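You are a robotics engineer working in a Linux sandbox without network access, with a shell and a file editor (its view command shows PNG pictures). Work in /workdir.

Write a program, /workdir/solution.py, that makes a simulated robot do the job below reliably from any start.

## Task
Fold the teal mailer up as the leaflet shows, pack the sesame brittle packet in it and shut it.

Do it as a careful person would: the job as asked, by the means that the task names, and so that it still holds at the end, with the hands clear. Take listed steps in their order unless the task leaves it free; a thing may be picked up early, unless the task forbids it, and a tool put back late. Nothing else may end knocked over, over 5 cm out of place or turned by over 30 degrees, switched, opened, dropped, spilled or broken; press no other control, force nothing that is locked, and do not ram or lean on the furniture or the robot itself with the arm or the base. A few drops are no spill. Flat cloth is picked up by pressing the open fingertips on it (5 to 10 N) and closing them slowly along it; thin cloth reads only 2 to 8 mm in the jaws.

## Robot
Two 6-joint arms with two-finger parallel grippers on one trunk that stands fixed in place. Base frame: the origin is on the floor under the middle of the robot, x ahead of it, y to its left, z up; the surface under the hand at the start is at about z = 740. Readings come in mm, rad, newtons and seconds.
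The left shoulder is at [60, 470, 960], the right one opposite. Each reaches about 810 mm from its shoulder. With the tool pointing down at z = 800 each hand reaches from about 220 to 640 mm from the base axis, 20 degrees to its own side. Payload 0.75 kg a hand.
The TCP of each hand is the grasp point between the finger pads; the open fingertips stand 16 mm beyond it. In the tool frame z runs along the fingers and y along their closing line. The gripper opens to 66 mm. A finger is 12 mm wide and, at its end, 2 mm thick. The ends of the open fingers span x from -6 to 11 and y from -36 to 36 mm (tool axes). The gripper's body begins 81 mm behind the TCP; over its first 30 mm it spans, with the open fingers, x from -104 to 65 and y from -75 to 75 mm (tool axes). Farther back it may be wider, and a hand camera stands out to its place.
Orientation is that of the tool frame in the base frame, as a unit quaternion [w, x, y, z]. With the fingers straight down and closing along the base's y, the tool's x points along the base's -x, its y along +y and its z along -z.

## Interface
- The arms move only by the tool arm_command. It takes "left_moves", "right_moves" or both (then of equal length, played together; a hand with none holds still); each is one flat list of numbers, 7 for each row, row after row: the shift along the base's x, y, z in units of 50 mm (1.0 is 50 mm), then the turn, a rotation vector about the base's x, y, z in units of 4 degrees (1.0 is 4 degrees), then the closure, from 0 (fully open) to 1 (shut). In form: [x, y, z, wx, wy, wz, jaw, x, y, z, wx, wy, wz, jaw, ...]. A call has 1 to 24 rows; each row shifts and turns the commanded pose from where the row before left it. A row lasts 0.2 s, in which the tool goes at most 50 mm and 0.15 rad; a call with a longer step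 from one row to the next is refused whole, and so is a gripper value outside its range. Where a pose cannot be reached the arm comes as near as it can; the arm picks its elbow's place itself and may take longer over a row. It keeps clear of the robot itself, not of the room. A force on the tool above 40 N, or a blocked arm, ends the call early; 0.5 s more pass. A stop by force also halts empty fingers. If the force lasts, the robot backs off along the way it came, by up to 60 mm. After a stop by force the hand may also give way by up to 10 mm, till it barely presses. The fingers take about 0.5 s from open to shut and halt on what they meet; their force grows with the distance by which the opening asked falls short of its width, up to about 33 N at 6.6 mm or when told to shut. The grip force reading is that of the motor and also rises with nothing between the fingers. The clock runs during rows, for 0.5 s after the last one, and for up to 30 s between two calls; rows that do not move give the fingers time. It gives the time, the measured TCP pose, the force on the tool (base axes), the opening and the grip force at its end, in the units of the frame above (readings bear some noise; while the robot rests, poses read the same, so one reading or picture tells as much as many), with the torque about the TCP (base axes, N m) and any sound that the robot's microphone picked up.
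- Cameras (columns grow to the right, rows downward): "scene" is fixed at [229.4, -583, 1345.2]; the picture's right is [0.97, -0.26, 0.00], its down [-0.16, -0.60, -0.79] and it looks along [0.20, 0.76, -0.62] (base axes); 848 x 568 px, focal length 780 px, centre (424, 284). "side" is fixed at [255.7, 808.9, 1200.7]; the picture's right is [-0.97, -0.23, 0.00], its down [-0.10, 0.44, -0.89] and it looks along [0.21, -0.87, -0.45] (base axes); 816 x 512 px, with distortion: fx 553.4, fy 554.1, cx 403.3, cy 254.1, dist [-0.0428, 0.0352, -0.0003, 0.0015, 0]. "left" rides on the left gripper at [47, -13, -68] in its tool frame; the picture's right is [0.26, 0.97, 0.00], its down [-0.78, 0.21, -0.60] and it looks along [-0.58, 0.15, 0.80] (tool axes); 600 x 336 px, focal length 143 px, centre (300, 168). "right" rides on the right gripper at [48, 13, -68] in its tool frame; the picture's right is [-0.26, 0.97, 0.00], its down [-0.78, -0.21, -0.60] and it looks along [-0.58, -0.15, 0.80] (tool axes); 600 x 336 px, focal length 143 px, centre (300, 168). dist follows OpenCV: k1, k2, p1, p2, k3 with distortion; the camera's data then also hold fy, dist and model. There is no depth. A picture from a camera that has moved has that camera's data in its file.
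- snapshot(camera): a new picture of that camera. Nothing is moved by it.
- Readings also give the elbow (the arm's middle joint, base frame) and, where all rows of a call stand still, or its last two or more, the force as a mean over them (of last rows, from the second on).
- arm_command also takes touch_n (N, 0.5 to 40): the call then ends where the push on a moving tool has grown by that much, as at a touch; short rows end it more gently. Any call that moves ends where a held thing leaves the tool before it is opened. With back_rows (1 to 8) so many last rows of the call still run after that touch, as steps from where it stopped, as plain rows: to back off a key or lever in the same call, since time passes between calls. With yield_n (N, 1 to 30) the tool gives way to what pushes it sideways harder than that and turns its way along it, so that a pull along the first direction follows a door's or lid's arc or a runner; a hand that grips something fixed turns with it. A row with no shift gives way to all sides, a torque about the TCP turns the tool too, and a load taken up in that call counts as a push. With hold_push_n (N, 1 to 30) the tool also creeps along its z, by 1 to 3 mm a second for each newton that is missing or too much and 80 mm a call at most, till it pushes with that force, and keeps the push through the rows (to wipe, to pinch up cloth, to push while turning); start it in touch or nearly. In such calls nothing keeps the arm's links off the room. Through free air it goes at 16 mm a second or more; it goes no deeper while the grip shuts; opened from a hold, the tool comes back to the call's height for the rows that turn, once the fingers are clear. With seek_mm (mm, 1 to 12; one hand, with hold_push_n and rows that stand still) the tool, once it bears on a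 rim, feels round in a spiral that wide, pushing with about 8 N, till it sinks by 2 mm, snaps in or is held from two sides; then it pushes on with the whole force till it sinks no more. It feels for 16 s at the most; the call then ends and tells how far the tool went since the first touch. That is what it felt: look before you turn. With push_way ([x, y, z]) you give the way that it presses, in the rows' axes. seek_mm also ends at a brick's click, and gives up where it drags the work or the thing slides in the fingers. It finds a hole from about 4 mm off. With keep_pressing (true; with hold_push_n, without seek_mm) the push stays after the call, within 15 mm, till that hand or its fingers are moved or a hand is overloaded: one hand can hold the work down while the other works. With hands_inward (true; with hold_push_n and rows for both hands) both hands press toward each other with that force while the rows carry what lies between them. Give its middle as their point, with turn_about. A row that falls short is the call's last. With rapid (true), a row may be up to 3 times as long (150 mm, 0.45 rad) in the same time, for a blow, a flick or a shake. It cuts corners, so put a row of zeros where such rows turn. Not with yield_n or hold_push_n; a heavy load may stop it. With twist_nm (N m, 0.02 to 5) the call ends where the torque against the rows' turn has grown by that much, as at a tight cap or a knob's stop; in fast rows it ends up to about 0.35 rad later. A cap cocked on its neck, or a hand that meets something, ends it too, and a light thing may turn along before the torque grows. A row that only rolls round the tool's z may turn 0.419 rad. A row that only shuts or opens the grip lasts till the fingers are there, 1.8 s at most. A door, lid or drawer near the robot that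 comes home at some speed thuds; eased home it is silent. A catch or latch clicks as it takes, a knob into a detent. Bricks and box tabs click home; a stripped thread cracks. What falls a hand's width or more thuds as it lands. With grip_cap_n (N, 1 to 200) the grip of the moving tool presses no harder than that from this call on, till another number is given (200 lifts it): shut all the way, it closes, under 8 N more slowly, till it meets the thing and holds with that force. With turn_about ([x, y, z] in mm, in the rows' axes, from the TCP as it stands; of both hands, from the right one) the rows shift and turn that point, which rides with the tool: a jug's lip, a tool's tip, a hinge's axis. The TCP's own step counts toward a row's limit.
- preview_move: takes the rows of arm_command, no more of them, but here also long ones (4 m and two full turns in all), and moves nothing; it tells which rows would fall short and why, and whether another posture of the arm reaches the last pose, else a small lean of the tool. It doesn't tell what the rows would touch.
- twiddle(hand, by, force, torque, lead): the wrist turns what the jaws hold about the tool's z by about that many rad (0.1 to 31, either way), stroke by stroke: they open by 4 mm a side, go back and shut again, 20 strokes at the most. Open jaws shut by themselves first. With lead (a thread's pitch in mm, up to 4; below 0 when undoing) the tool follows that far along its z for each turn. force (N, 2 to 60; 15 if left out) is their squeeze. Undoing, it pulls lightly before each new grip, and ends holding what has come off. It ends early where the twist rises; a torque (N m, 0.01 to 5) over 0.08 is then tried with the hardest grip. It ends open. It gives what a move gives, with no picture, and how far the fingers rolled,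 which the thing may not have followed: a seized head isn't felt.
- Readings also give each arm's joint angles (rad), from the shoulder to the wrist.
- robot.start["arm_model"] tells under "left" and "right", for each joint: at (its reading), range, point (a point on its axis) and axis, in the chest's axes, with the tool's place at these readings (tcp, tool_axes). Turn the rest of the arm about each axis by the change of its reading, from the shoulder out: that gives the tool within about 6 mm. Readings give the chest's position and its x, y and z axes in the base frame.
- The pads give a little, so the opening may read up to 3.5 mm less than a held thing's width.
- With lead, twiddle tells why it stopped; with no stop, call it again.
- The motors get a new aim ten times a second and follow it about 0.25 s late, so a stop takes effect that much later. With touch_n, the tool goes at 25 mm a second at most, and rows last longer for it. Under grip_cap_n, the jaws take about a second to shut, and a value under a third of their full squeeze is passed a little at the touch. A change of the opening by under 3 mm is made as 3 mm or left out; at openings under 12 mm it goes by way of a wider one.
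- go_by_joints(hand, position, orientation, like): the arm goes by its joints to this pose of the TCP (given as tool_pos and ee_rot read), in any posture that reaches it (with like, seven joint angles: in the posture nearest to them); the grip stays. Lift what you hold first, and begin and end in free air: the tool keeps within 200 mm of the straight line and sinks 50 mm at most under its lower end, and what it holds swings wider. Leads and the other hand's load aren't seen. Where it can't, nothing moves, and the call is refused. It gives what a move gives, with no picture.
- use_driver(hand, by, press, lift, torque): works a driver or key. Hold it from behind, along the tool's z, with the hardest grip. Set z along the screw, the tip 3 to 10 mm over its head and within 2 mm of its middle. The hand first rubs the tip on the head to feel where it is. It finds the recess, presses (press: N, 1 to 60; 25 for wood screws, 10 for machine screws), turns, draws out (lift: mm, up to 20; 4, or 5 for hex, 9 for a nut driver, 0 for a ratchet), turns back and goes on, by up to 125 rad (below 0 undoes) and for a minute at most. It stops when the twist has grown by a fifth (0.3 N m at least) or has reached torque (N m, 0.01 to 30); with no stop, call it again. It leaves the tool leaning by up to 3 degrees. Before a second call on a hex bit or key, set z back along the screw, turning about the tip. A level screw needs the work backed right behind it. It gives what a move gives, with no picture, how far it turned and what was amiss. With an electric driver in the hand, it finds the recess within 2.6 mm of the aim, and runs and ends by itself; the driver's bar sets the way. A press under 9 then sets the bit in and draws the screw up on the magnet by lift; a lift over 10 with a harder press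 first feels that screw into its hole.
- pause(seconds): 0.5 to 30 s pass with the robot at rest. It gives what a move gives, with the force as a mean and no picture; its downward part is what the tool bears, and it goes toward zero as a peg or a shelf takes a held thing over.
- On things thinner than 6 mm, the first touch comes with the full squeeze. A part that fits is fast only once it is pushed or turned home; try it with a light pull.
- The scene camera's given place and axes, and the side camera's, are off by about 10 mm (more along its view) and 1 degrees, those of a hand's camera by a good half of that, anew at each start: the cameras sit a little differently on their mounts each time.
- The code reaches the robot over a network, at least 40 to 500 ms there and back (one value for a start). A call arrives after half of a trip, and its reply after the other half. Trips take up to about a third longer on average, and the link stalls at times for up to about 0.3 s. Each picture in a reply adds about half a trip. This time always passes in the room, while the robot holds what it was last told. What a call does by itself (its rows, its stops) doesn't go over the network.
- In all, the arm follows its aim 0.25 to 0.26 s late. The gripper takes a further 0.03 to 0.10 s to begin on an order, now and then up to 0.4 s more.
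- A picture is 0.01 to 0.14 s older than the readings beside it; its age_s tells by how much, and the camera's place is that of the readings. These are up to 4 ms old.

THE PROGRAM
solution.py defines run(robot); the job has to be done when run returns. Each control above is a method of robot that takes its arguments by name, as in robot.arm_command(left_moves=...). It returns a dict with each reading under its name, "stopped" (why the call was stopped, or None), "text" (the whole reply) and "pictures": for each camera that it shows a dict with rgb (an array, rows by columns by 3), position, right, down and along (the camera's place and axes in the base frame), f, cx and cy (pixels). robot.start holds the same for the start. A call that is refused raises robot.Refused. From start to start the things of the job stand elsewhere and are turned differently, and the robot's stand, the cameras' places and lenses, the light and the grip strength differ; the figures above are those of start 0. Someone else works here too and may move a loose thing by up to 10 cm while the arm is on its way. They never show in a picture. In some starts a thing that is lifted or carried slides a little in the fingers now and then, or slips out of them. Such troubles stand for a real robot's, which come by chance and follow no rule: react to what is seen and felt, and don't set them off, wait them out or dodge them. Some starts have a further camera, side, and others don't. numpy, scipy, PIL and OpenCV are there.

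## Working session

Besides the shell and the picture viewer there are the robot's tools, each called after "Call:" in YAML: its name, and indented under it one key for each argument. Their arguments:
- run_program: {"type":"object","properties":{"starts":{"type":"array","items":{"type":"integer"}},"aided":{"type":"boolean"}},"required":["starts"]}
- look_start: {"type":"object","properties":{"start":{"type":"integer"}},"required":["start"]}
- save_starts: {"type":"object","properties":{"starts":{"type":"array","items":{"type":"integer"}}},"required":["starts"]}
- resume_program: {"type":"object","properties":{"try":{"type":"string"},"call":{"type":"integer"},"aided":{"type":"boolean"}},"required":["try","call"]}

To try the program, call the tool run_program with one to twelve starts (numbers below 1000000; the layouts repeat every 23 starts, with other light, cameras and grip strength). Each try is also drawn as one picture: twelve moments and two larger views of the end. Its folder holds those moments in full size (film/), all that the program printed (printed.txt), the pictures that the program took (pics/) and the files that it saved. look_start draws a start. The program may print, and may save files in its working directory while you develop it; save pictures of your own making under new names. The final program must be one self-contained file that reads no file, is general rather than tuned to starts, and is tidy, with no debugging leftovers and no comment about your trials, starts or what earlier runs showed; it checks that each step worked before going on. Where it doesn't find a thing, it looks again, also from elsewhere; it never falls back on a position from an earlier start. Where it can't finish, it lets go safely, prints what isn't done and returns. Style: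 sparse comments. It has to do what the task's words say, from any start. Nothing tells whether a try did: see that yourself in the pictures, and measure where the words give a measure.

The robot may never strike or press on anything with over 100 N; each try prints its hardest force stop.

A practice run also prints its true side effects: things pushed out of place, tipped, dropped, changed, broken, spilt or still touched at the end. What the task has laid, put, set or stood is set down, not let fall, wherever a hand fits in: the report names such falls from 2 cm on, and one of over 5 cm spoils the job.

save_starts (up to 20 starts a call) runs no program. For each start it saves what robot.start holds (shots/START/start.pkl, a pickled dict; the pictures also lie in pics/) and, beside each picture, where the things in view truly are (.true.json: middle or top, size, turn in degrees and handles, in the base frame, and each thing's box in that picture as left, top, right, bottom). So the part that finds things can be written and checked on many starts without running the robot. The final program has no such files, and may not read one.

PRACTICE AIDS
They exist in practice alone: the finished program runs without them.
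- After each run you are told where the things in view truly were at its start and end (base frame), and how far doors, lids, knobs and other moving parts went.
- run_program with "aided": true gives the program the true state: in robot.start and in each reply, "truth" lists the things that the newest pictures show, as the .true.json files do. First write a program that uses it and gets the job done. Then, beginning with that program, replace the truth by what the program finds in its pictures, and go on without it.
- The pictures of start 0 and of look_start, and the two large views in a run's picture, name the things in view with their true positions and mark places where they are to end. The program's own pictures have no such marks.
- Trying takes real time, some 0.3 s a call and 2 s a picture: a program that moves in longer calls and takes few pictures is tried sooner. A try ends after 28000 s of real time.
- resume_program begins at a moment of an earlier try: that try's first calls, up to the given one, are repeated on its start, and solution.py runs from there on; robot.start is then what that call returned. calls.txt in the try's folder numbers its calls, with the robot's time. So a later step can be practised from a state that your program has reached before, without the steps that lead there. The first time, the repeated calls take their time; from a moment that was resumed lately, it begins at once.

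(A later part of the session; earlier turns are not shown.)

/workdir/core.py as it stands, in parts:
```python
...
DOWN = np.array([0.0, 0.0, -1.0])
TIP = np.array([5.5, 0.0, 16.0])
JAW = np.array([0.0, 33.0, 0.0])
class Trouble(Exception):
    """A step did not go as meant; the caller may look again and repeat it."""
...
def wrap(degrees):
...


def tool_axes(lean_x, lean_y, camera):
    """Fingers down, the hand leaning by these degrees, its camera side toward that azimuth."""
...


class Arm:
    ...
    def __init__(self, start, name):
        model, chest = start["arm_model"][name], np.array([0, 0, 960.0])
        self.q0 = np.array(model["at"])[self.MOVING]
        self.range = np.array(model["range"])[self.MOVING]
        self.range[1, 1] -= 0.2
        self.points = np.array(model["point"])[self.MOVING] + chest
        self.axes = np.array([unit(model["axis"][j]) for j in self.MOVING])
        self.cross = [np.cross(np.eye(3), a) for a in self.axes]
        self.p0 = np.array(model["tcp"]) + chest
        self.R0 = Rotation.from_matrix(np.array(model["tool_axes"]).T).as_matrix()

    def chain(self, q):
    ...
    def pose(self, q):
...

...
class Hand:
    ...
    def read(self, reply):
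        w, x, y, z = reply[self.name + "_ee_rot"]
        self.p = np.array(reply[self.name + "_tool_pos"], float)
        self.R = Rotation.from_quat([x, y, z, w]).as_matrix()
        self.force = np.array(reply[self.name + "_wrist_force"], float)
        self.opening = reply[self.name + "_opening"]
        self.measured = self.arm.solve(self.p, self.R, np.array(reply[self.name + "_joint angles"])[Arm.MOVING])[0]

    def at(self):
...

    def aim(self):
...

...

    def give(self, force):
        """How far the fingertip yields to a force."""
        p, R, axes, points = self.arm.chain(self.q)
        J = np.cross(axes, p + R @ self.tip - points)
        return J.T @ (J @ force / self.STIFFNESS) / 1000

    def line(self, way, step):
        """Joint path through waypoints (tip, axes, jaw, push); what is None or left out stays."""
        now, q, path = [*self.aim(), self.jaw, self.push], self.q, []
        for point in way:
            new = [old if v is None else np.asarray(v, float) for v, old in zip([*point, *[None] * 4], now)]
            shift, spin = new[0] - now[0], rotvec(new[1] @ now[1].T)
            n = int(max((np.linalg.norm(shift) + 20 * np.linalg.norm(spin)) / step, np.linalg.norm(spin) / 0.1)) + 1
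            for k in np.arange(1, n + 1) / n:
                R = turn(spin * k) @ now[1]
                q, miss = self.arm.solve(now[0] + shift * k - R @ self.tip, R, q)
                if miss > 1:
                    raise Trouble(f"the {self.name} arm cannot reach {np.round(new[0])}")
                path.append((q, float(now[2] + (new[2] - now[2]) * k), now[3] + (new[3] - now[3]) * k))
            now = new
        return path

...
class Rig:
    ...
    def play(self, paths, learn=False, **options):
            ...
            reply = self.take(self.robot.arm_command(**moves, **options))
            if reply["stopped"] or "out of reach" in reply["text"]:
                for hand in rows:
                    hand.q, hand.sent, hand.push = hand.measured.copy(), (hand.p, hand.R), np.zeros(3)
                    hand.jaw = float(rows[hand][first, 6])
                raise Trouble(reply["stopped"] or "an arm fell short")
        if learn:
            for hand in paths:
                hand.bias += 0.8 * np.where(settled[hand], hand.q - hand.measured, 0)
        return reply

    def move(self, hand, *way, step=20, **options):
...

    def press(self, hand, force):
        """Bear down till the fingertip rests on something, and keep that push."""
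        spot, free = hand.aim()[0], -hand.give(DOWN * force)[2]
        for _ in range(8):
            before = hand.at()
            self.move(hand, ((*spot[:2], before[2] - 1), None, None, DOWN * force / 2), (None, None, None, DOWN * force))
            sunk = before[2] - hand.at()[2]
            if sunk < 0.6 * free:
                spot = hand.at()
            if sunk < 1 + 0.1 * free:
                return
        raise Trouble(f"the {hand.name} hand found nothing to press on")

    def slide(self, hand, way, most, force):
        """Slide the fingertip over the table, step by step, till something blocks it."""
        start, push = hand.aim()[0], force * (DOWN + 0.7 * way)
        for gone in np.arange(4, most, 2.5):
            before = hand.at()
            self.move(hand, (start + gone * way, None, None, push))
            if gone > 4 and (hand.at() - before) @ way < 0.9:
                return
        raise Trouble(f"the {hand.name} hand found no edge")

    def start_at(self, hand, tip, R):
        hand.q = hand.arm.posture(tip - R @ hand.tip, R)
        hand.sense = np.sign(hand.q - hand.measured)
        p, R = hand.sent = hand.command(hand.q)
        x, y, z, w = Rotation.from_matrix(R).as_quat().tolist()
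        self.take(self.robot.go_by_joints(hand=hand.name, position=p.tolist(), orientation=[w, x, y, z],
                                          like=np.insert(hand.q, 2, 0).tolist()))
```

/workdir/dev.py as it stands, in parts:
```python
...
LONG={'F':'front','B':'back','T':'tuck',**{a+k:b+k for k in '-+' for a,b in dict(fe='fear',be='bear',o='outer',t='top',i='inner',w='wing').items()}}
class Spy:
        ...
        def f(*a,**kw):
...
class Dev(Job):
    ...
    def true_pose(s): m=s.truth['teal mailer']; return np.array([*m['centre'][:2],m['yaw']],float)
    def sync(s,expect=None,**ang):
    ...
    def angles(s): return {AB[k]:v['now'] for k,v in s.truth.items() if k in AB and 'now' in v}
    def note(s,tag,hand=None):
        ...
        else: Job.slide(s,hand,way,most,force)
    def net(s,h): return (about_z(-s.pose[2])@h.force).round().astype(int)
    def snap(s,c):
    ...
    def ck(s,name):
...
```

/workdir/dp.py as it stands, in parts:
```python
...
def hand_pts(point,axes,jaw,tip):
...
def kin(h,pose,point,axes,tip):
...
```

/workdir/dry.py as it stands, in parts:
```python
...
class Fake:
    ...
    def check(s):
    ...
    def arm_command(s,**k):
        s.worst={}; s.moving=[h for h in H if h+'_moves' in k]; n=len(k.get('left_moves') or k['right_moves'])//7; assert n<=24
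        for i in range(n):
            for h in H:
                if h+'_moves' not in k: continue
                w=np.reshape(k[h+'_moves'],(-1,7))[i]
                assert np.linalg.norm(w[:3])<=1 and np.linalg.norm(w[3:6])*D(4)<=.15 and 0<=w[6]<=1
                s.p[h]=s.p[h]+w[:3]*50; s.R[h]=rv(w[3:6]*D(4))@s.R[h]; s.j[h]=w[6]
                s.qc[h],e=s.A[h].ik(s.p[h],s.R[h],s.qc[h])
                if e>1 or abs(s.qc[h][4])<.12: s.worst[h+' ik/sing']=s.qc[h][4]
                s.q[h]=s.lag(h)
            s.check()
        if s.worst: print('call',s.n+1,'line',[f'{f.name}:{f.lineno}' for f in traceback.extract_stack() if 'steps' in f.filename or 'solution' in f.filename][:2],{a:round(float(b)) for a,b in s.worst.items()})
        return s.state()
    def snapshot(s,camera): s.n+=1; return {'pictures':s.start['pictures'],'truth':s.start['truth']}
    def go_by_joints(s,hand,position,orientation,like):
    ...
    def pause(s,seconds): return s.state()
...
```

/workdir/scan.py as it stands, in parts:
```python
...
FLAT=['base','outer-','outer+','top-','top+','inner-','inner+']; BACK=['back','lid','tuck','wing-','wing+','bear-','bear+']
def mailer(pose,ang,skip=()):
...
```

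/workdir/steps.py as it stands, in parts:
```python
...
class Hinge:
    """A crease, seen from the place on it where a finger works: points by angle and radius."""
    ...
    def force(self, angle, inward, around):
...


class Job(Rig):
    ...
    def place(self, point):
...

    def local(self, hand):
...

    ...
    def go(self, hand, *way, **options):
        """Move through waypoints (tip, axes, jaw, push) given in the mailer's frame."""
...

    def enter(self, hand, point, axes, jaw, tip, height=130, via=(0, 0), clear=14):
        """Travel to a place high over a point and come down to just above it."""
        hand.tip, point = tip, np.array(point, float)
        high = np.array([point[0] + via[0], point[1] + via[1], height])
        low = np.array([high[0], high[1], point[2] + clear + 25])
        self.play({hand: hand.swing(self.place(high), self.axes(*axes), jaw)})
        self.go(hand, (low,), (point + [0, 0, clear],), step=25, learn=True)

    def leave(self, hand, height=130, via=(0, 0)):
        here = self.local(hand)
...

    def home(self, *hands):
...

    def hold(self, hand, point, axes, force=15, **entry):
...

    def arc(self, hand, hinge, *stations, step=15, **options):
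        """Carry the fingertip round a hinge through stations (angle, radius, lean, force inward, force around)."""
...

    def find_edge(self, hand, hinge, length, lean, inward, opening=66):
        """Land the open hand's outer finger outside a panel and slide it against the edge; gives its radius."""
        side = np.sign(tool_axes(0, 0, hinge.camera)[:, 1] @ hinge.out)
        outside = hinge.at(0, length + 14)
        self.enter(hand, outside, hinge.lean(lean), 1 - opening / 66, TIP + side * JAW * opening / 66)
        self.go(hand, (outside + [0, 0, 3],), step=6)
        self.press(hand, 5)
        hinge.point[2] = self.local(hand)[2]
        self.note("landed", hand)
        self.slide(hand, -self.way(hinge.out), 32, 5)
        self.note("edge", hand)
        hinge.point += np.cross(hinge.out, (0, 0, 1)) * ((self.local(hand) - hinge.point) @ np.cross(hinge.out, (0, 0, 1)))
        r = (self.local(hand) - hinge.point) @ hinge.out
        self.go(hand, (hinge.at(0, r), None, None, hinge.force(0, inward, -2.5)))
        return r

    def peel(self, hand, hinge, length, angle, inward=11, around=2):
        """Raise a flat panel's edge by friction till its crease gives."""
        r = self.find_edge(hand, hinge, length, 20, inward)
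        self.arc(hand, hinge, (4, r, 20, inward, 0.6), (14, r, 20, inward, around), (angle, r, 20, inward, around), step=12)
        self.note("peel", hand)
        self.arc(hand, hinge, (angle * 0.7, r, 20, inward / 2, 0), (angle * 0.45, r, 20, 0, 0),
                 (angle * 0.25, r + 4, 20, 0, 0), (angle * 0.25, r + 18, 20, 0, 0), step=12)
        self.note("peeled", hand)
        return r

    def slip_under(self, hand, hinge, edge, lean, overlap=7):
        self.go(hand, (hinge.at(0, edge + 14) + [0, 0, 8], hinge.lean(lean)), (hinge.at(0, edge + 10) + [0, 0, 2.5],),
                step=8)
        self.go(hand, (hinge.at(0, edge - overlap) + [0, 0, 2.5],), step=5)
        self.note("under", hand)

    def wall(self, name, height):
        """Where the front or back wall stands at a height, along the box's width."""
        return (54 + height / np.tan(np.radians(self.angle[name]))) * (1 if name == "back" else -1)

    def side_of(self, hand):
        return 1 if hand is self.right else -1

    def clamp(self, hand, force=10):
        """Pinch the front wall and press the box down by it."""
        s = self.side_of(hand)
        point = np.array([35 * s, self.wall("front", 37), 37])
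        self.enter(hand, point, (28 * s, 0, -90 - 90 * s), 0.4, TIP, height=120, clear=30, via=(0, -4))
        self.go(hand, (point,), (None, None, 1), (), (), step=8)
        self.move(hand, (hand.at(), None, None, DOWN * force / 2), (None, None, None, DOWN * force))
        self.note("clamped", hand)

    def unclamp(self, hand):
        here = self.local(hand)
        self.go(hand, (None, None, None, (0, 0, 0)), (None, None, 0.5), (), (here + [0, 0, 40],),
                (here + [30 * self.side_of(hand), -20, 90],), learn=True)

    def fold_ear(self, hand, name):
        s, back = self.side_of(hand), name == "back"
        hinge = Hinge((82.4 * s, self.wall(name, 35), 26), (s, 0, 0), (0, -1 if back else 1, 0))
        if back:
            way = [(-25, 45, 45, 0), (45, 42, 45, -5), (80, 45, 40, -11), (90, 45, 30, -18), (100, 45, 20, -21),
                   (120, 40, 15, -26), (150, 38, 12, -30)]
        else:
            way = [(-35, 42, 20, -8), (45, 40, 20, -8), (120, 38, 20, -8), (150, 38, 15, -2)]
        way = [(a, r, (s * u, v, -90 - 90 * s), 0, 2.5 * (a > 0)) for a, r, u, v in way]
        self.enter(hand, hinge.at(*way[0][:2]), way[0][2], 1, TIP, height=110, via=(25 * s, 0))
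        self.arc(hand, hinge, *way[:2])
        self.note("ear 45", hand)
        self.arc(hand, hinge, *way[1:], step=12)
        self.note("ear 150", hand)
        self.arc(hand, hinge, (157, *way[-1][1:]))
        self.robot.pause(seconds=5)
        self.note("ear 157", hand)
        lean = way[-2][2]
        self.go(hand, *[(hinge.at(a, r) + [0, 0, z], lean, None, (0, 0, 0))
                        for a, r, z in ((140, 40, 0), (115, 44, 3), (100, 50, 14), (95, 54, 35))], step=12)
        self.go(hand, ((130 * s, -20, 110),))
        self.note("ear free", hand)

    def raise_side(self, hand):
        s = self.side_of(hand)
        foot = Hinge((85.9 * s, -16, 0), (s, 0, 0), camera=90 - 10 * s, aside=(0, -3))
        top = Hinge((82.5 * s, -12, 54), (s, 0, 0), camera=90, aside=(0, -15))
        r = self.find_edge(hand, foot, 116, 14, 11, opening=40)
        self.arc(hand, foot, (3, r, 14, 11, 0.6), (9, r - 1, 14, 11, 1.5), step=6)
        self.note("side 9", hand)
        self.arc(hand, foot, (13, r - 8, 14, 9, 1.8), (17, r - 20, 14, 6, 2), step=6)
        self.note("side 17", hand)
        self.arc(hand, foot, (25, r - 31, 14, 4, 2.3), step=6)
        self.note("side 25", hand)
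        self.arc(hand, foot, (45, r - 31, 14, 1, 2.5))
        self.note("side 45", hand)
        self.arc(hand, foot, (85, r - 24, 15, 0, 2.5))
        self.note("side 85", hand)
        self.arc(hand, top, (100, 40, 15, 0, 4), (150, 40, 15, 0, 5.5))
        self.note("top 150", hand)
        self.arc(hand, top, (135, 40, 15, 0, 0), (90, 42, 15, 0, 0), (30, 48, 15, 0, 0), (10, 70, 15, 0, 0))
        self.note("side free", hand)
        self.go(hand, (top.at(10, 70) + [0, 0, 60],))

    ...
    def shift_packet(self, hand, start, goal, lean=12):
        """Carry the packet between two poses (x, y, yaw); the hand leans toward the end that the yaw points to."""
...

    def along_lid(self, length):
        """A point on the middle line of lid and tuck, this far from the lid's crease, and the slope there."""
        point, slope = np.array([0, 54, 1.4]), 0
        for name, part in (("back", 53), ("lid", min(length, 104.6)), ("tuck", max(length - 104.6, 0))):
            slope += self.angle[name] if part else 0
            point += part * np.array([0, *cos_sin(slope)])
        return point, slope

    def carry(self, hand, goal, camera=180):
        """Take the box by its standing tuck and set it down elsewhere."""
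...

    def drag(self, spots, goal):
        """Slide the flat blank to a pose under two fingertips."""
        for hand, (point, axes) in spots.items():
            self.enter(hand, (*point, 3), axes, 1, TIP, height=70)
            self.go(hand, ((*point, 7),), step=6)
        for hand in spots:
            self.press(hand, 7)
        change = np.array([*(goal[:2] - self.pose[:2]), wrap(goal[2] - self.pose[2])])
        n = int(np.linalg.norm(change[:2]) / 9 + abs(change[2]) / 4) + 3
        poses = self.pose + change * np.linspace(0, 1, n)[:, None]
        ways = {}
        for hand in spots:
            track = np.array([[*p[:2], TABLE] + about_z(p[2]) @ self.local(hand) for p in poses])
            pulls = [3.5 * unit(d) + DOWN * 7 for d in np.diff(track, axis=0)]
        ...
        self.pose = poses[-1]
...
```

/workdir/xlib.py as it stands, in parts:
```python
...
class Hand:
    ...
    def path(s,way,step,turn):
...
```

```bash
cd /workdir && python3 - <<'E'
s=open('core.py').read()
s=s.replace("hand.bias += 0.8 * np.where(settled[hand], hand.q - hand.measured, 0)","hand.bias = np.clip(hand.bias + 0.8 * np.where(settled[hand], hand.q - hand.measured, 0), -0.02, 0.02)")
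open('core.py','w').write(s)
s=open('steps.py').read()
s=s.replace('''        self.go(hand, (low,), (point + [0, 0, clear],), step=25, learn=True)
''','''        self.go(hand, (low,), (point + [0, 0, clear],), step=25, learn=True)
        self.check(hand)
''')
a=s.index('    def slip_under('); b=s.index('    def wall(')
s=s[:a]+'''    def slip_under(self, hand, hinge, edge, lean, overlap=7):
        self.go(hand, (hinge.at(0, edge + 14) + [0, 0, 8], hinge.lean(lean)), (hinge.at(0, edge + 10) + [0, 0, 2.5],),
                step=8)
        self.go(hand, (hinge.at(0, edge - overlap) + [0, 0, 2.5],), step=5)
        self.note("under", hand)

    def crease_front(self):
        """Lift the blank by its lid, with the front wall held down, so that lid and front wall stay a little raised."""
        left, right = self.hands
        self.hold(right, (10, -66), (15, -30, 200), 13)
        lid = Hinge((10, 107, 0), (0, 1, 0), camera=180)
        r = self.peel(left, lid, 153.3, 38) + 161
        front = Hinge(lid.point - [0, 161, 0], (0, 1, 0), camera=180)
        self.slip_under(left, front, r, 28)
        self.arc(left, front, (5, r - 14, 28, 0, 1.2), (40, r - 24, 28, 0, 1.2), (75, r - 36, 28, 0, 1.2), step=20)
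        self.note("swept", left)
        self.arc(left, front, (70, r - 30, 28, 0, 0), (45, r - 18, 28, 0, 0), step=20)
        self.leave(right, height=110, via=(0, -20))
        self.arc(left, front, (40, r - 18, 28, 0, 0), (5, r - 16, 28, 0, 0), (4, r + 22, 28, 0, 0), step=20)
        self.leave(left, height=100)
        self.go(right, ((60, -140, 120),))

    def raise_front(self):
        left, right = self.hands
        self.hold(left, (-10, -12), (-30, 35, -130), 15, height=80)
        hinge = Hinge((35, -54, 0), (0, -1, 0), camera=180, aside=(22, 0))
        r = self.find_edge(right, hinge, 46, 24, 4, opening=33)
        self.arc(right, hinge, (10, r, 24, 5, 3), (30, min(r + 3, 45), 24, 5, 7), (55, 41, 24, 1, 8), (90, 42, 24, 0, 8),
                 (115, 44, 24, 2, 8), (133, 42, 24, 3, 9))
        self.robot.pause(seconds=10)
        self.note("front over", right)
        self.arc(right, hinge, (128, 42, 24, 0, 0), (75, 45, 24, 0, 0), (65, 80, 24, 0, 0))
        self.leave(left, height=80, via=(-15, 25))
        self.go(right, ((120, -90, 110),))

    def hold_flap(self):
        self.hold(self.right, (130, -8), (38, -20, -90), 13, height=90, via=(20, -10))

    def raise_back(self):
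        left, right = self.hands
        self.hold_flap()
        hinge, r = Hinge((-15, 54, 0), (0, 1, 0), camera=180), 203
        self.enter(left, hinge.at(0, r + 14), hinge.lean(32), 0, TIP + JAW * np.sign(tool_axes(0, 0, 180)[1, 1]))
        self.slip_under(left, hinge, r, 32)
        self.arc(left, hinge, (10, r - 10, 32, 0, 1.8), (60, r - 14, 32, 0, 1.8), (140, r - 16, 32, 0, 1.8), step=20)
        self.note("back 140", left)
        self.arc(left, hinge, (130, r - 16, 32, 0, 0), (66, r - 14, 32, 0, 0), (58, r + 22, 32, 0, 0), (48, r + 22, 32, 0, 0), step=20)
        self.note("back free", left)

    def overfold_back(self):
        left, right = self.hands
        hinge, left.tip = Hinge((-15, 54, 0), (0, 1, 0), camera=180), TIP
        self.go(left, (hinge.at(46, 215), hinge.lean(44), 1), (hinge.at(50, 178),))
        self.arc(left, hinge, (60, 178, 44, 0, 0), (90, 175, 44, 0, 1.5), (120, 150, 44, 0, 2))
        self.note("back 120", left)
        self.arc(left, hinge, (126, 130, 44, 1, 2.5), (134, 90, 44, 2, 4), (138, 62, 44, 3, 7), (141, 43, 44, 4, 10), step=8)
        self.note("back 141", left)
        self.arc(left, hinge, (145, 43, 44, 5, 15), (149, 43, 44, 7, 16), step=8)
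        self.note("back 149", left)
        self.leave(right, height=110, via=(25, -20))
        self.note("alone", left)
        lid = Hinge((35, 8, 28 - 22), (0, -1, 0), camera=180, aside=(15, 0))
        self.enter(right, lid.at(19, 178), lid.lean(8), 1, TIP, height=140)
        self.arc(right, lid, (19, 178, 8, 0, 0), (24, 156, 8, 2, 2), (50, 152, 8, 1, 2.3), (88, 150, 8, 0, 2.3))
        self.note("lid back", right)
        self.robot.pause(seconds=5)
        self.arc(right, lid, (80, 150, 8, 0, 0), (45, 160, 8, 0, 0), (45, 195, 8, 0, 0))
        self.go(right, ((150, -90, 120),))
        self.note("lid free", left)
        self.hold_flap()
        self.arc(left, hinge, (140, 45, 44, 0, 0), (120, 75, 44, 0, 0), (100, 130, 44, 0, 0), (80, 180, 44, 0, 0), (55, 195, 44, 0, 0), (55, 250, 44, 0, 0), step=10)
        self.note("back rest", left)
        self.leave(right, height=110, via=(25, -20))

'''+s[b:]
a=s.index('    def fold_ear('); b=s.index('    def raise_side(')
s=s[:a]+'''    def fold_ear(self, hand, name):
        s, back = self.side_of(hand), name == "back"
        hinge = Hinge((82.4 * s, self.wall(name, 30), 24), (s, 0, 0), (0, -1 if back else 1, 0))
        if back:
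            way = [(-30, 44, 36, 0), (15, 44, 28, -8), (45, 42, 20, -10), (70, 42, 10, -18), (120, 40, 10, -20), (142, 38, 10, -28)]
        else:
            way = [(-35, 42, 18, -5), (45, 40, 18, -5), (120, 38, 18, -5), (138, 38, 15, -2)]
        way = [(a, r, (s * u, v, -90 - 82 * s), 0, 2.5 * (a > 0)) for a, r, u, v in way]
        self.enter(hand, hinge.at(*way[0][:2]), way[0][2], 1, TIP, height=110, via=(25 * s, 0))
        self.arc(hand, hinge, *way, step=12)
        self.robot.pause(seconds=4)
        self.note("ear over", hand)
        lean = way[-2][2]
        self.go(hand, *[(hinge.at(a, r) + [0, 0, z], lean, None, (0, 0, 0))
                        for a, r, z in ((128, 40, 0), (105, 44, 3), (88, 50, 14), (85, 54, 40))], step=12)
        self.go(hand, ((130 * s, -20, 110),))
        self.note("ear free", hand)

'''+s[b:]
a=s.index('    def along_lid('); b=s.index('    def drag(')
s=s[:a]+'''    def carry(self, goal):
        """Take the box by its front wall and slide it to a pose."""
        hand, axes = self.right, (20, 0, 180)
        point = np.array([15, self.wall("front", 35), 35])
        self.enter(hand, point, axes, 0.4, TIP, height=120, clear=30)
        self.go(hand, (point,), (None, None, 1), (), (), step=8)
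        start, way = self.pose, []
        change = np.array([*(goal[:2] - start[:2]), wrap(goal[2] - start[2])])
        for k in np.linspace(0, 1, 5):
            self.pose = start + k * change
            way.append((self.place(point + [0, 0, 2]), self.axes(*axes)))
        self.move(hand, *way, step=12)
        self.note("carried", hand)
        self.unclamp(hand)

'''+s[b:]
open('steps.py','w').write(s)
s=open('dev.py').read()
s=s.replace("    def net(s,h)","""    def check(s,hand): s.record(hand.name); s.sync()
    def record(s,*cams):
        for c in cams:
            p=s.snap(c)
            if not s.fake:
                pickle.dump(dict(cam=c,pic={k:v for k,v in dict(p).items()},pose=s.true_pose(),angle={LONG.get(k,k):v for k,v in s.angles().items()},belief=(s.pose,s.angle),packet=s.truth.get('sesame brittle packet'),
                    hands={h.name:dict(p=h.p,R=h.R,q=h.measured,opening=h.opening,tip=h.tip) for h in s.hands},stage=[f.name for f in __import__('traceback').extract_stack() if 'steps' in f.filename]),open(f'rec{s.calls:03d}.pkl','wb'))
    def net(s,h)""")
open('dev.py','w').write(s)
E
cat > solution.py <<'E'
import sys; sys.path.insert(0,'/workdir')
from dev import *
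def run(robot):
    j=Dev(robot); L,R=j.hands
    j.home(L,R); j.record('scene','left','right'); j.sync()
    p=j.truth['sesame brittle packet']
    j.shift_packet(R,(*p['centre'][:2],p['yaw']),(500,-250,-154),lean=5)
    goal=np.array([375,55,-40.])
    for k in range(3):
        d=goal-j.pose
        if np.abs(d/[10,10,4]).max()<1: break
        j.drag({L:((-45,165),(-10,15,200)),R:((70,-50),(-12,-25,200))},j.pose+1.25*d)
        j.record('scene'); j.sync(goal); j.note('drag')
    j.leave(L); j.leave(R); j.go(L,((0,200,130),)); j.ck('a')
    j.crease_front(); j.record('scene'); j.sync(); j.note('creased'); j.ck('b')
    j.raise_front(); j.record('scene'); j.sync(front=85); j.note('front'); j.ck('c')
    j.raise_back(); j.ck('d'); j.overfold_back(); j.record('scene'); j.sync(back=88,lid=-25); j.note('back'); j.ck('e')
E
python3 dry.py 19
```

```text
call 20 line ['run:12', 'drag:304'] {'left q5': 19}
call 22 line ['run:12', 'drag:313'] {'left q5': 19}
call 30 line ['run:15', 'crease_front:120'] {'right q5': 16}
call 32 line ['run:15', 'crease_front:120'] {'right q5': 15}
call 33 line ['run:15', 'crease_front:120'] {'right q5': 15}
call 35 line ['run:15', 'crease_front:122'] {'left q1': 14}
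call 37 line ['run:15', 'crease_front:122'] {'left q1': 13}
call 38 line ['run:15', 'crease_front:122'] {'left q1': 13}
call 39 line ['run:15', 'crease_front:122'] {'left q1': 13}
call 40 line ['run:15', 'crease_front:122'] {'left q1': 14}
call 41 line ['run:15', 'crease_front:122'] {'left q1': 14}Traceback (most recent call last):
  File "/workdir/dry.py", line 61, in <module>
    f=Fake(int(sys.argv[1])); runpy.run_path('/workdir/solution.py')['run'](f); print('dry ok',f.n)
                              ~~~~~~~~~~~~~~~~~~~~~~~~~~~~~~~~~~~~~~~~~~~~~^^^
  File "/workdir/solution.py", line 15, in run
    j.crease_front(); j.record('scene'); j.sync(); j.note('creased'); j.ck('b')
    ~~~~~~~~~~~~~~^^
  File "/workdir/steps.py", line 124, in crease_front
    self.slip_under(left, front, r, 28)
    ~~~~~~~~~~~~~~~^^^^^^^^^^^^^^^^^^^^
  File "/workdir/steps.py", line 112, in slip_under
    self.go(hand, (hinge.at(0, edge + 14) + [0, 0, 8], hinge.lean(lean)), (hinge.at(0, edge + 10) + [0, 0, 2.5],),
    ~~~~~~~^^^^^^^^^^^^^^^^^^^^^^^^^^^^^^^^^^^^^^^^^^^^^^^^^^^^^^^^^^^^^^^^^^^^^^^^^^^^^^^^^^^^^^^^^^^^^^^^^^^^^^^
            step=8)
            ^^^^^^^
  File "/workdir/steps.py", line 50, in go
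    return self.move(hand, *[world(*w) for w in way], **options)
           ~~~~~~~~~^^^^^^^^^^^^^^^^^^^^^^^^^^^^^^^^^^^^^^^^^^^^
  File "/workdir/core.py", line 217, in move
    return self.play({hand: hand.line(way, step)}, **options)
                            ~~~~~~~~~^^^^^^^^^^^
  File "/workdir/core.py", line 157, in line
    raise Trouble(f"the {self.name} arm cannot reach {np.round(new[0])}")
core.Trouble: the left arm cannot reach [559. 259. 748.]
```

```bash
cd /workdir && sed -i 's/self.range\[1, 1\] -= 0.2/self.range[1, 1] -= 0.12/' core.py && python3 - <<'E'
s=open('steps.py').read()
s=s.replace("self.hold(right, (10, -66), (15, -30, 200), 13)","self.hold(right, (0, -66), (22, -28, 200), 13)")
s=s.replace("lid = Hinge((10, 107, 0), (0, 1, 0), camera=180)","lid = Hinge((-5, 107, 0), (0, 1, 0), camera=180, aside=(-10, 0))")
s=s.replace("front = Hinge(lid.point - [0, 161, 0], (0, 1, 0), camera=180)","front = Hinge(lid.point - [0, 161, 0], (0, 1, 0), camera=180, aside=(-10, 0))")
s=s.replace("Hinge((-15, 54, 0), (0, 1, 0), camera=180)","Hinge((-15, 54, 0), (0, 1, 0), camera=180, aside=(-10, 0))")
open('steps.py','w').write(s)
s=open('dry.py').read()
s=s.replace("        if s.worst: print('call',s.n+1,'line',","        if s.worst: s.say(").replace("{a:round(float(b)) for a,b in s.worst.items()})","s.worst)")
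s=s.replace("    def snapshot(s","""    said={}
    def say(s,where,w):
        d=s.said.setdefault(' '.join(where),{})
        for k,v in w.items(): d[k]=min(d.get(k,99),round(float(v)))
    def snapshot(s""")
s=s.replace("runpy.run_path('/workdir/solution.py')['run'](f); print('dry ok',f.n)","""
    try: runpy.run_path('/workdir/solution.py')['run'](f); print('dry ok',f.n)
    except Exception as e: print('FAIL',repr(e),[f'{x.name}:{x.lineno}' for x in traceback.extract_tb(e.__traceback__)][3:])
    for k,v in f.said.items(): print(k,str(v).replace("'",""))""")
open('dry.py','w').write(s)
E
sed -i 's/375,55,-40/378,50,-38/' solution.py; python3 dry.py 19
```

```text
FAIL Trouble('the right arm cannot reach [476. -36. 757.]') ['hold_flap:147', 'hold:72', 'enter:58', 'go:50', 'move:217', 'line:157']
run:12 drag:304 {left q5: 19}
run:12 drag:313 {left q5: 19}
run:17 raise_back:151 {right q1: 13}
```

```bash
cd /workdir && cat >> dp.py <<'E'
def fixed(h,poses,points,LU,LV,CAM,states,jaw=1,tip=TIP,others=(),up=60,top=5,near=25):
    Ms=[mailer((0,0,0),a,sk) for a,sk in states]; out=[]
    O=[hand_pts(np.array(p,float),a,j,TIP)[0] for p,a,j in others]; O=cKDTree(np.vstack(O)) if O else None
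    for pt in points:
        pt=np.array(pt,float)
        for a in itertools.product(LU,LV,CAM):
            P,d=hand_pts(pt,a,jaw,tip); m={'table':P[d>60,2].min()-5}
            if m['table']<5: continue
            far=d>near; m['box']=min(((M.query(P[far]+[0,0,740],distance_upper_bound=40)[0]-1)*np.clip(80/d[far],1,2)).min() for M in Ms)
            if O: m['hand']=O.query(P,distance_upper_bound=50)[0].min()-6
            if min(m.values())<3: continue
            for p,z in itertools.product(poses,(0,up)):
                k=kin(h,p,pt+[0,0,z],a,tip)
                if k is None: break
                for n,v in k[1].items(): m[n]=min(m.get(n,99),v)
            else: out.append((min(m.values())+.03*sum(np.minimum(list(m.values()),25)),pt,a,{n:int(v) for n,v in m.items() if v<22}))
    for o in sorted(out,key=lambda o:-o[0])[:top]: print(o[1:])
E
cat > tmp/s.py <<'E'
import sys; sys.path.insert(0,'/workdir')
from dp import *
st=[({'front':85,'back':b,'lid':l},FLAT) for b,l in ((30,30),(60,30),(75,30),(90,25),(105,25),(120,25),(135,20),(150,8),(150,-25),(120,-25))]
fixed('right',[(378,50,-38),(388,60,-35),(370,20,-42)],[(u,v,3) for u in (125,137) for v in (-30,-10)],range(20,51,6),range(-44,-10,8),range(-180,180,20),st)
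E
python3 tmp/s.py
```

```text
(array([137., -30.,   3.]), (32, -36, -140), {'table': 14, 'box': 16, 'q1': 11})
(array([137., -30.,   3.]), (32, -36, -120), {'table': 12, 'box': 11, 'q1': 11})
(array([137., -30.,   3.]), (26, -28, -140), {'table': 21, 'box': 10, 'q1': 11})
(array([137., -30.,   3.]), (26, -36, -140), {'table': 18, 'box': 10, 'q1': 15})
(array([137., -30.,   3.]), (26, -28, -160), {'table': 16, 'box': 10, 'q1': 11})
```

```bash
cd /workdir && sed -i 's/self.hold(self.right, (130, -8), (38, -20, -90), 13, height=90, via=(20, -10))/self.hold(self.right, (133, -30), (31, -36, -140), 13, height=80, via=(15, -15))/' steps.py && python3 dry.py 19
```

```text
dry ok 104
run:12 drag:304 {left q5: 19}
run:12 drag:313 {left q5: 19}
run:17 overfold_back:174 {right q1: 15}
run:17 overfold_back:177 {right q1: 15}
```

Call:
run_program:
  starts: [19]
  aided: true

```text
start 19: the program ran to its end; ended at 269 s after 146 calls; force stops 0; side effects: none; picture: runs/039_start19/film.png
truly, at the start (base frame, mm): teal mailer middle [420.0, -13.0, 741.0], turned 4.0 degrees; sesame brittle packet middle [466.0, -183.0, 753.0], turned -156.0 degrees; teal mailer inside top [420.0, -9.0, 743.0], turned 4.0 degrees; pleated sleeve middle [505.0, -400.0, 782.0], turned 90.0 degrees; carbon cartridge middle [395.0, -365.0, 776.0], turned 90.0 degrees; teal mailer left lid wing middle [315.0, 141.0, 741.0], turned to 0.0 degrees (shut 90.0, open 0.0); teal mailer left back ear middle [309.0, 59.0, 741.0], turned to 0.0 degrees (shut 90.0, open 0.0); teal mailer lid middle [409.0, 146.0, 741.0], turned to -0.0 degrees (shut 90.0, open 0.0); teal mailer back wall middle [414.0, 67.0, 741.0], turned to -0.0 degrees (shut 90.0, open 0.0); teal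 mailer tuck flap middle [404.0, 221.0, 741.0], turned to -0.0 degrees (shut 90.0, open 0.0); teal mailer left outer wall middle [308.0, -21.0, 741.0], turned to -0.0 degrees (shut 90.0, open 0.0); teal mailer left wall top middle [278.0, -23.0, 741.0], turned to 0.0 degrees (shut 90.0, open 0.0); teal mailer left inner wall middle [249.0, -25.0, 741.0], turned to 0.0 degrees (shut 90.0, open 0.0); teal mailer right lid wing middle [502.0, 154.0, 741.0], turned to 0.0 degrees (shut 90.0, open 0.0); teal mailer right back ear middle [520.0, 73.0, 741.0], turned to 0.0 degrees (shut 90.0, open 0.0); filter lever middle [286.0, -360.0, 749.0], turned -120.0 degrees
truly, at the end (base frame, mm): teal mailer middle [363.0, 37.0, 742.0], turned -30.0 degrees; sesame brittle packet middle [495.0, -254.0, 753.0], turned -153.0 degrees; teal mailer inside top [365.0, 41.0, 743.0], turned -30.0 degrees; teal mailer right inner wall middle [511.0, -50.0, 742.0], turned to -0.0 degrees (shut 90.0, open 0.0); teal mailer right wall top middle [486.0, -35.0, 742.0], turned to 0.3 degrees (shut 90.0, open 0.0); teal mailer right front ear middle [414.0, -85.0, 742.0], turned to 0.0 degrees (shut 90.0, open 0.0); teal mailer right outer wall middle [460.0, -20.0, 742.0], turned to -0.0 degrees (shut 90.0, open 0.0); teal mailer right back ear middle [494.0, 52.0, 742.0], turned to 0.0 degrees (shut 90.0, open 0.0); teal mailer front wall middle [322.0, -32.0, 742.0], turned to 0.9 degrees (shut 90.0, open 0.0); teal mailer tuck flap middle [482.0, 240.0, 742.0], turned to 0.2 degrees (shut 90.0, open 0.0); teal mailer lid middle [444.0, 175.0, 742.0], turned to 0.0 degrees (shut 90.0, open 0.0); teal mailer left lid wing middle [363.0, 223.0, 742.0], turned to 0.1 degrees (shut 90.0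, open 0.0); teal mailer right lid wing middle [525.0, 128.0, 742.0], turned to 0.1 degrees (shut 90.0, open 0.0); teal mailer back wall middle [404.0, 107.0, 742.0], turned to -0.0 degrees (shut 90.0, open 0.0); holder bar middle [385.0, 371.0, 750.0], turned -180.0 degrees; teal mailer left back ear middle [312.0, 159.0, 742.0], turned to 0.1 degrees (shut 90.0, open 0.0)
truly, parts that move: teal mailer left lid wing turns from 90 (shut) to 0 (open) degrees: 0 at the start, 0 to 0.1 on the way, 0.1 at the end; teal mailer left back ear turns from 90 (shut) to 0 (open) degrees: 0 at the start, 0 to 0.1 on the way, 0.1 at the end; teal mailer lid turns from 90 (shut) to 0 (open) degrees: -0 at the start, -0 to 0.2 on the way, 0 at the end; teal mailer back wall turns from 90 (shut) to 0 (open) degrees: -0 at the start, -0.3 to -0 on the way, -0 at the end; teal mailer tuck flap turns from 90 (shut) to 0 (open) degrees: -0 at the start, -0 to 0.2 on the way, 0.2 at the end; teal mailer left outer wall turns from 90 (shut) to 0 (open) degrees: -0 at the start, -0 to 0.1 on the way, 0 at the end; teal mailer left wall top turns from 90 (shut) to 0 (open) degrees: 0 at the start, 0 to 0 on the way, -0 at the end; teal mailer left inner wall turns from 90 (shut) to 0 (open) degrees: 0 at the start, 0 to 0 on the way, -0 at the end
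```

```bash
cd /workdir && ./lg 170
```

```text
8 packet 47.7  @ 420 -13 4 [  33.8 -174.9    6.8] F [-6 -4  3] max 5 7
13 packet down  @ 420 -13 4 [  57.5 -245.6    7.1] F [12  5 -2] max 4 13
28 dragged  @ 393 26 -27 [ 64.8 -54.4   3.7] F [-1 11  0] max 12 10
30 drag  @ 391 24 -27
42 dragged  @ 369 43 -30 [ 65.6 -55.5   3.5] F [ 1 -8 11] max 9 14
44 drag  @ 369 43 -30
56 dragged  @ 367 47 -30 [ 71.6 -52.4   3.9] F [  5 -12  11] max 9 17
58 drag  @ 367 47 -30
CK a 61 /workdir/runs/039_start19
67 hold  @ 366 46 -30 [ -0.4 -71.    4. ] F [ 2 13  4] max 6 13
73 landed  @ 365 44 -30 [ -6.9 274.8  -0.2] F [ 5  1 13] max 14 8
75 edge  @ 365 44 -30 [ -8.7 269.3   0.6] F [8 6 0] max 10 8
77 peel  @ 365 44 -29 [-11.1 221.9  95.1] F [-1  0 -6] max 6 6
78 peeled  @ 365 44 -29 [ -8.6 284.8  30.7] F [-9 -3  2] max 9 6
80 under  @ 365 44 -29 [ -9.6 263.3   3.2] F [10  4 -6] max 11 5
82 swept  @ 364 43 -29 [ -5.5  19.8 278.6] F [-13   4  -4] max 14 4
88 creased  @ 364 43 -29
CK b 88 /workdir/runs/039_start19
94 hold  @ 364 42 -29 [ -9.2 -14.1   1.8] F [-1  1 18] max 17 7
99 landed  @ 364 42 -29 [  33.8 -116.9    4.3] F [ 1  6 -3] max 16 6
103 edge  @ 364 42 -29 [  33.3 -106.9    3.3] F [ -3 -18   9] max 16 20
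106 front over  @ 364 42 -29 [ 31.2 -31.2  25.3] F [ -2 -13   3] max 17 13
110 front  @ 364 42 -29
CK c 110 /workdir/runs/039_start19
116 hold  @ 364 42 -29 [131.4 -36.4   3.4] F [ 4 12  2] max 4 12
121 under  @ 364 41 -30 [-12.1 254.8   6.3] F [ 9  3 -5] max 11 7
123 back 140  @ 364 41 -30 [ -9.5 -88.9 122.8] F [-10   5   0] max 11 6
124 back free  @ 364 40 -30 [-10.9 210.1 172.1] F [2 0 4] max 4 5
CK d 124 /workdir/runs/039_start19
126 back 120  @ 364 40 -30 [ -9.9 -20.6 132.8] F [-8  3  2] max 8 4
127 back 141  @ 364 40 -30 [-21.4  21.8  16.4] F [ 1 -2  2] max 3 4
128 back 149  @ 364 40 -30 [-23.6  21.6   1.5] F [-5  1  3] max 6 3
129 alone  @ 364 40 -30 [-23.1  21.5   1. ] F [-2  1  2] max 3 5
133 lid back  @ 364 39 -30 [ 31.5   4.2 156.5] F [ -3 -23  -3] max 4 23
136 lid free  @ 364 39 -30 [-23.7  21.5   1.1] F [-1  1  5] max 5 15
142 hold  @ 364 39 -30 [132.5 -37.2   3.3] F [ 6 14  2] max 3 15
144 back rest  @ 363 38 -30 [-10.8 202.7 209.1] F [ 0 -1 -5] max 5 9
146 back  @ 363 37 -30
CK e 146 /workdir/runs/039_start19
```

```bash
cd /workdir && python3 - <<'E'
s=open('core.py').read()
a=s.index('    def press('); b=s.index('    def start_at(')
s=s[:a]+'''    def bear(self, hand, point, force):
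        """Push with a force on something that the fingertip rests against at a point."""
        q = hand.line([(point,)], 1000)[-1][0]
        hand.q, hand.sense = q, np.sign(hand.levers(q) @ force)
        self.play({hand: [(q, hand.jaw, (hand.push + force) / 2), (q, hand.jaw, force)]})

    def press(self, hand, force):
        """Bear down till the fingertip rests on something, and keep that push."""
        spot, free = hand.aim()[0], -hand.give(DOWN * force)[2]
        for _ in range(8):
            before = hand.at()
            self.bear(hand, (*spot[:2], before[2]), DOWN * force)
            sunk = before[2] - hand.at()[2]
            if sunk < 0.6 * free:
                spot = hand.at()
            if sunk < 0.6 + 0.1 * free:
                return
        raise Trouble(f"the {hand.name} hand found nothing to press on")

    def skim(self, hand, *way, rows=0):
        """Move along a way while the robot keeps the fingertip lightly on the table."""
        before = hand.sent[0] - hand.strained()
        self.move(hand, *way, *[()] * rows, step=3, hold_push_n=3, push_way=DOWN.tolist())
        crept = (hand.strained() + before - hand.sent[0]) * [0, 0, 1]
        hand.sent = (hand.sent[0] + crept, hand.sent[1])
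        hand.q = hand.line([((*hand.aim()[0][:2], hand.at()[2]),)], 1000)[-1][0]
        hand.push = hand.push * [1, 1, 0] + DOWN * 3

'''+s[b:]
s=s.replace('''        self.opening = reply[self.name + "_opening"]
''','''        self.torque = np.array(reply[self.name + "_torque"], float)
        self.opening = reply[self.name + "_opening"]
''')
a=s.index('    def give('); b=s.index('    def line(')
s=s[:a]+'''    def levers(self, q):
        p, R, axes, points = self.arm.chain(q)
        return np.cross(axes, p + R @ self.tip - points)

    def give(self, force):
        """How far the fingertip yields to a force."""
        J = self.levers(self.q)
        return J.T @ (J @ force / self.STIFFNESS) / 1000

    def strained(self):
        """Where the motors aim the hand, reckoned from the load that they report."""
        p, R, axes, points = self.arm.chain(self.measured)
        load = np.cross(axes, p - points) @ self.force / 1000 + axes @ self.torque
        return self.arm.pose(self.measured - load / self.STIFFNESS)[0]

'''+s[b:]
open('core.py','w').write(s)
s=open('steps.py').read()
a=s.index('        outside = hinge.at(0, length + 14)'); b=s.index('    def peel(')
s=s[:a]+'''        outside = hinge.at(0, length + 11)
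        self.enter(hand, outside, hinge.lean(lean), 1 - opening / 66, TIP + side * JAW * opening / 66)
        self.go(hand, (outside + [0, 0, 5],), step=6)
        self.skim(hand, rows=10)
        hinge.point[2] = self.local(hand)[2]
        self.note("landed", hand)
        self.skim(hand, (self.place(hinge.at(0, length - 5)), None, None, self.way(hinge.force(0, 3, -3))), rows=3)
        self.note("edge", hand)
        r = (self.local(hand) - hinge.point) @ hinge.out
        hinge.point[:2] = (self.local(hand) - r * hinge.out)[:2]
        self.bear(hand, hand.at(), self.way(hinge.force(0, inward, -2.5)))
        return r

'''+s[b:]
s=s.replace("        self.move(hand, (hand.at(), None, None, DOWN * force / 2), (None, None, None, DOWN * force))\n","        self.bear(hand, hand.at(), DOWN * force)\n")
open('steps.py','w').write(s)
s=open('dev.py').read()
a=s.index('    def slide('); b=s.index('    def check(')
s=s[:a]+'''    def skim(s,hand,*way,rows=0):
        if s.fake: s.move(hand,*way,(hand.aim()[0]-[0,0,5],) if not way else ())
        else: Job.skim(s,hand,*way,rows=rows)
    def take(s,reply):
        Job.take(s,reply)
        if not s.fake:
            with open('strain.txt','a') as f:
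                for h in s.hands: print(s.calls,int(h.name=='right'),*np.r_[h.sent[0]-h.p,h.strained()-h.p,h.force,h.bias*1000,(h.q-h.measured)*1000].round(2),file=f)
        return reply
'''+s[b:]
open('dev.py','w').write(s)
s=open('solution.py').read()
s=s.replace("j.note('creased'); j.ck('b')","j.note('creased'); j.ck('b'); assert j.fake or j.angle['front']>15").replace("j.note('front'); j.ck('c')","j.note('front'); j.ck('c'); assert j.angle['front']>65")
open('solution.py','w').write(s)
E
python3 dry.py 19
```

```text
dry ok 104
run:12 drag:304 {left q5: 19}
run:12 drag:313 {left q5: 19}
run:17 overfold_back:174 {right q1: 15}
run:17 overfold_back:177 {right q1: 15}
```

Call:
resume_program:
  try: "runs/039_start19"
  call: 0
  aided: true

```text
refused: call: 1 to 146 in that try
```

```bash
cd /workdir && ./lg 170
```

```text
8 packet 47.7  @ 420 -13 4 [  33.8 -174.9    6.8] F [-6 -4  3] max 5 7
13 packet down  @ 420 -13 4 [  57.5 -245.6    7.1] F [12  5 -2] max 4 13
28 dragged  @ 393 26 -27 [ 64.8 -54.4   3.7] F [-1 11  0] max 12 10
30 drag  @ 391 24 -27
42 dragged  @ 369 43 -30 [ 65.6 -55.5   3.5] F [ 1 -8 11] max 9 14
44 drag  @ 369 43 -30
56 dragged  @ 367 47 -30 [ 71.6 -52.4   3.9] F [  5 -12  11] max 9 17
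58 drag  @ 367 47 -30
CK a 61 /workdir/runs/039_start19
67 hold  @ 366 46 -30 [ -0.4 -71.    4. ] F [ 2 13  4] max 6 13
73 landed  @ 365 44 -30 [ -6.9 274.8  -0.2] F [ 5  1 13] max 14 8
75 edge  @ 365 44 -30 [ -8.7 269.3   0.6] F [8 6 0] max 10 8
77 peel  @ 365 44 -29 [-11.1 221.9  95.1] F [-1  0 -6] max 6 6
78 peeled  @ 365 44 -29 [ -8.6 284.8  30.7] F [-9 -3  2] max 9 6
80 under  @ 365 44 -29 [ -9.6 263.3   3.2] F [10  4 -6] max 11 5
82 swept  @ 364 43 -29 [ -5.5  19.8 278.6] F [-13   4  -4] max 14 4
88 creased  @ 364 43 -29
CK b 88 /workdir/runs/039_start19
94 hold  @ 364 42 -29 [ -9.2 -14.1   1.8] F [-1  1 18] max 17 7
99 landed  @ 364 42 -29 [  33.8 -116.9    4.3] F [ 1  6 -3] max 16 6
103 edge  @ 364 42 -29 [  33.3 -106.9    3.3] F [ -3 -18   9] max 16 20
106 front over  @ 364 42 -29 [ 31.2 -31.2  25.3] F [ -2 -13   3] max 17 13
110 front  @ 364 42 -29
CK c 110 /workdir/runs/039_start19
116 hold  @ 364 42 -29 [131.4 -36.4   3.4] F [ 4 12  2] max 4 12
121 under  @ 364 41 -30 [-12.1 254.8   6.3] F [ 9  3 -5] max 11 7
123 back 140  @ 364 41 -30 [ -9.5 -88.9 122.8] F [-10   5   0] max 11 6
124 back free  @ 364 40 -30 [-10.9 210.1 172.1] F [2 0 4] max 4 5
CK d 124 /workdir/runs/039_start19
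126 back 120  @ 364 40 -30 [ -9.9 -20.6 132.8] F [-8  3  2] max 8 4
127 back 141  @ 364 40 -30 [-21.4  21.8  16.4] F [ 1 -2  2] max 3 4
128 back 149  @ 364 40 -30 [-23.6  21.6   1.5] F [-5  1  3] max 6 3
129 alone  @ 364 40 -30 [-23.1  21.5   1. ] F [-2  1  2] max 3 5
133 lid back  @ 364 39 -30 [ 31.5   4.2 156.5] F [ -3 -23  -3] max 4 23
136 lid free  @ 364 39 -30 [-23.7  21.5   1.1] F [-1  1  5] max 5 15
142 hold  @ 364 39 -30 [132.5 -37.2   3.3] F [ 6 14  2] max 3 15
144 back rest  @ 363 38 -30 [-10.8 202.7 209.1] F [ 0 -1 -5] max 5 9
146 back  @ 363 37 -30
CK e 146 /workdir/runs/039_start19
```

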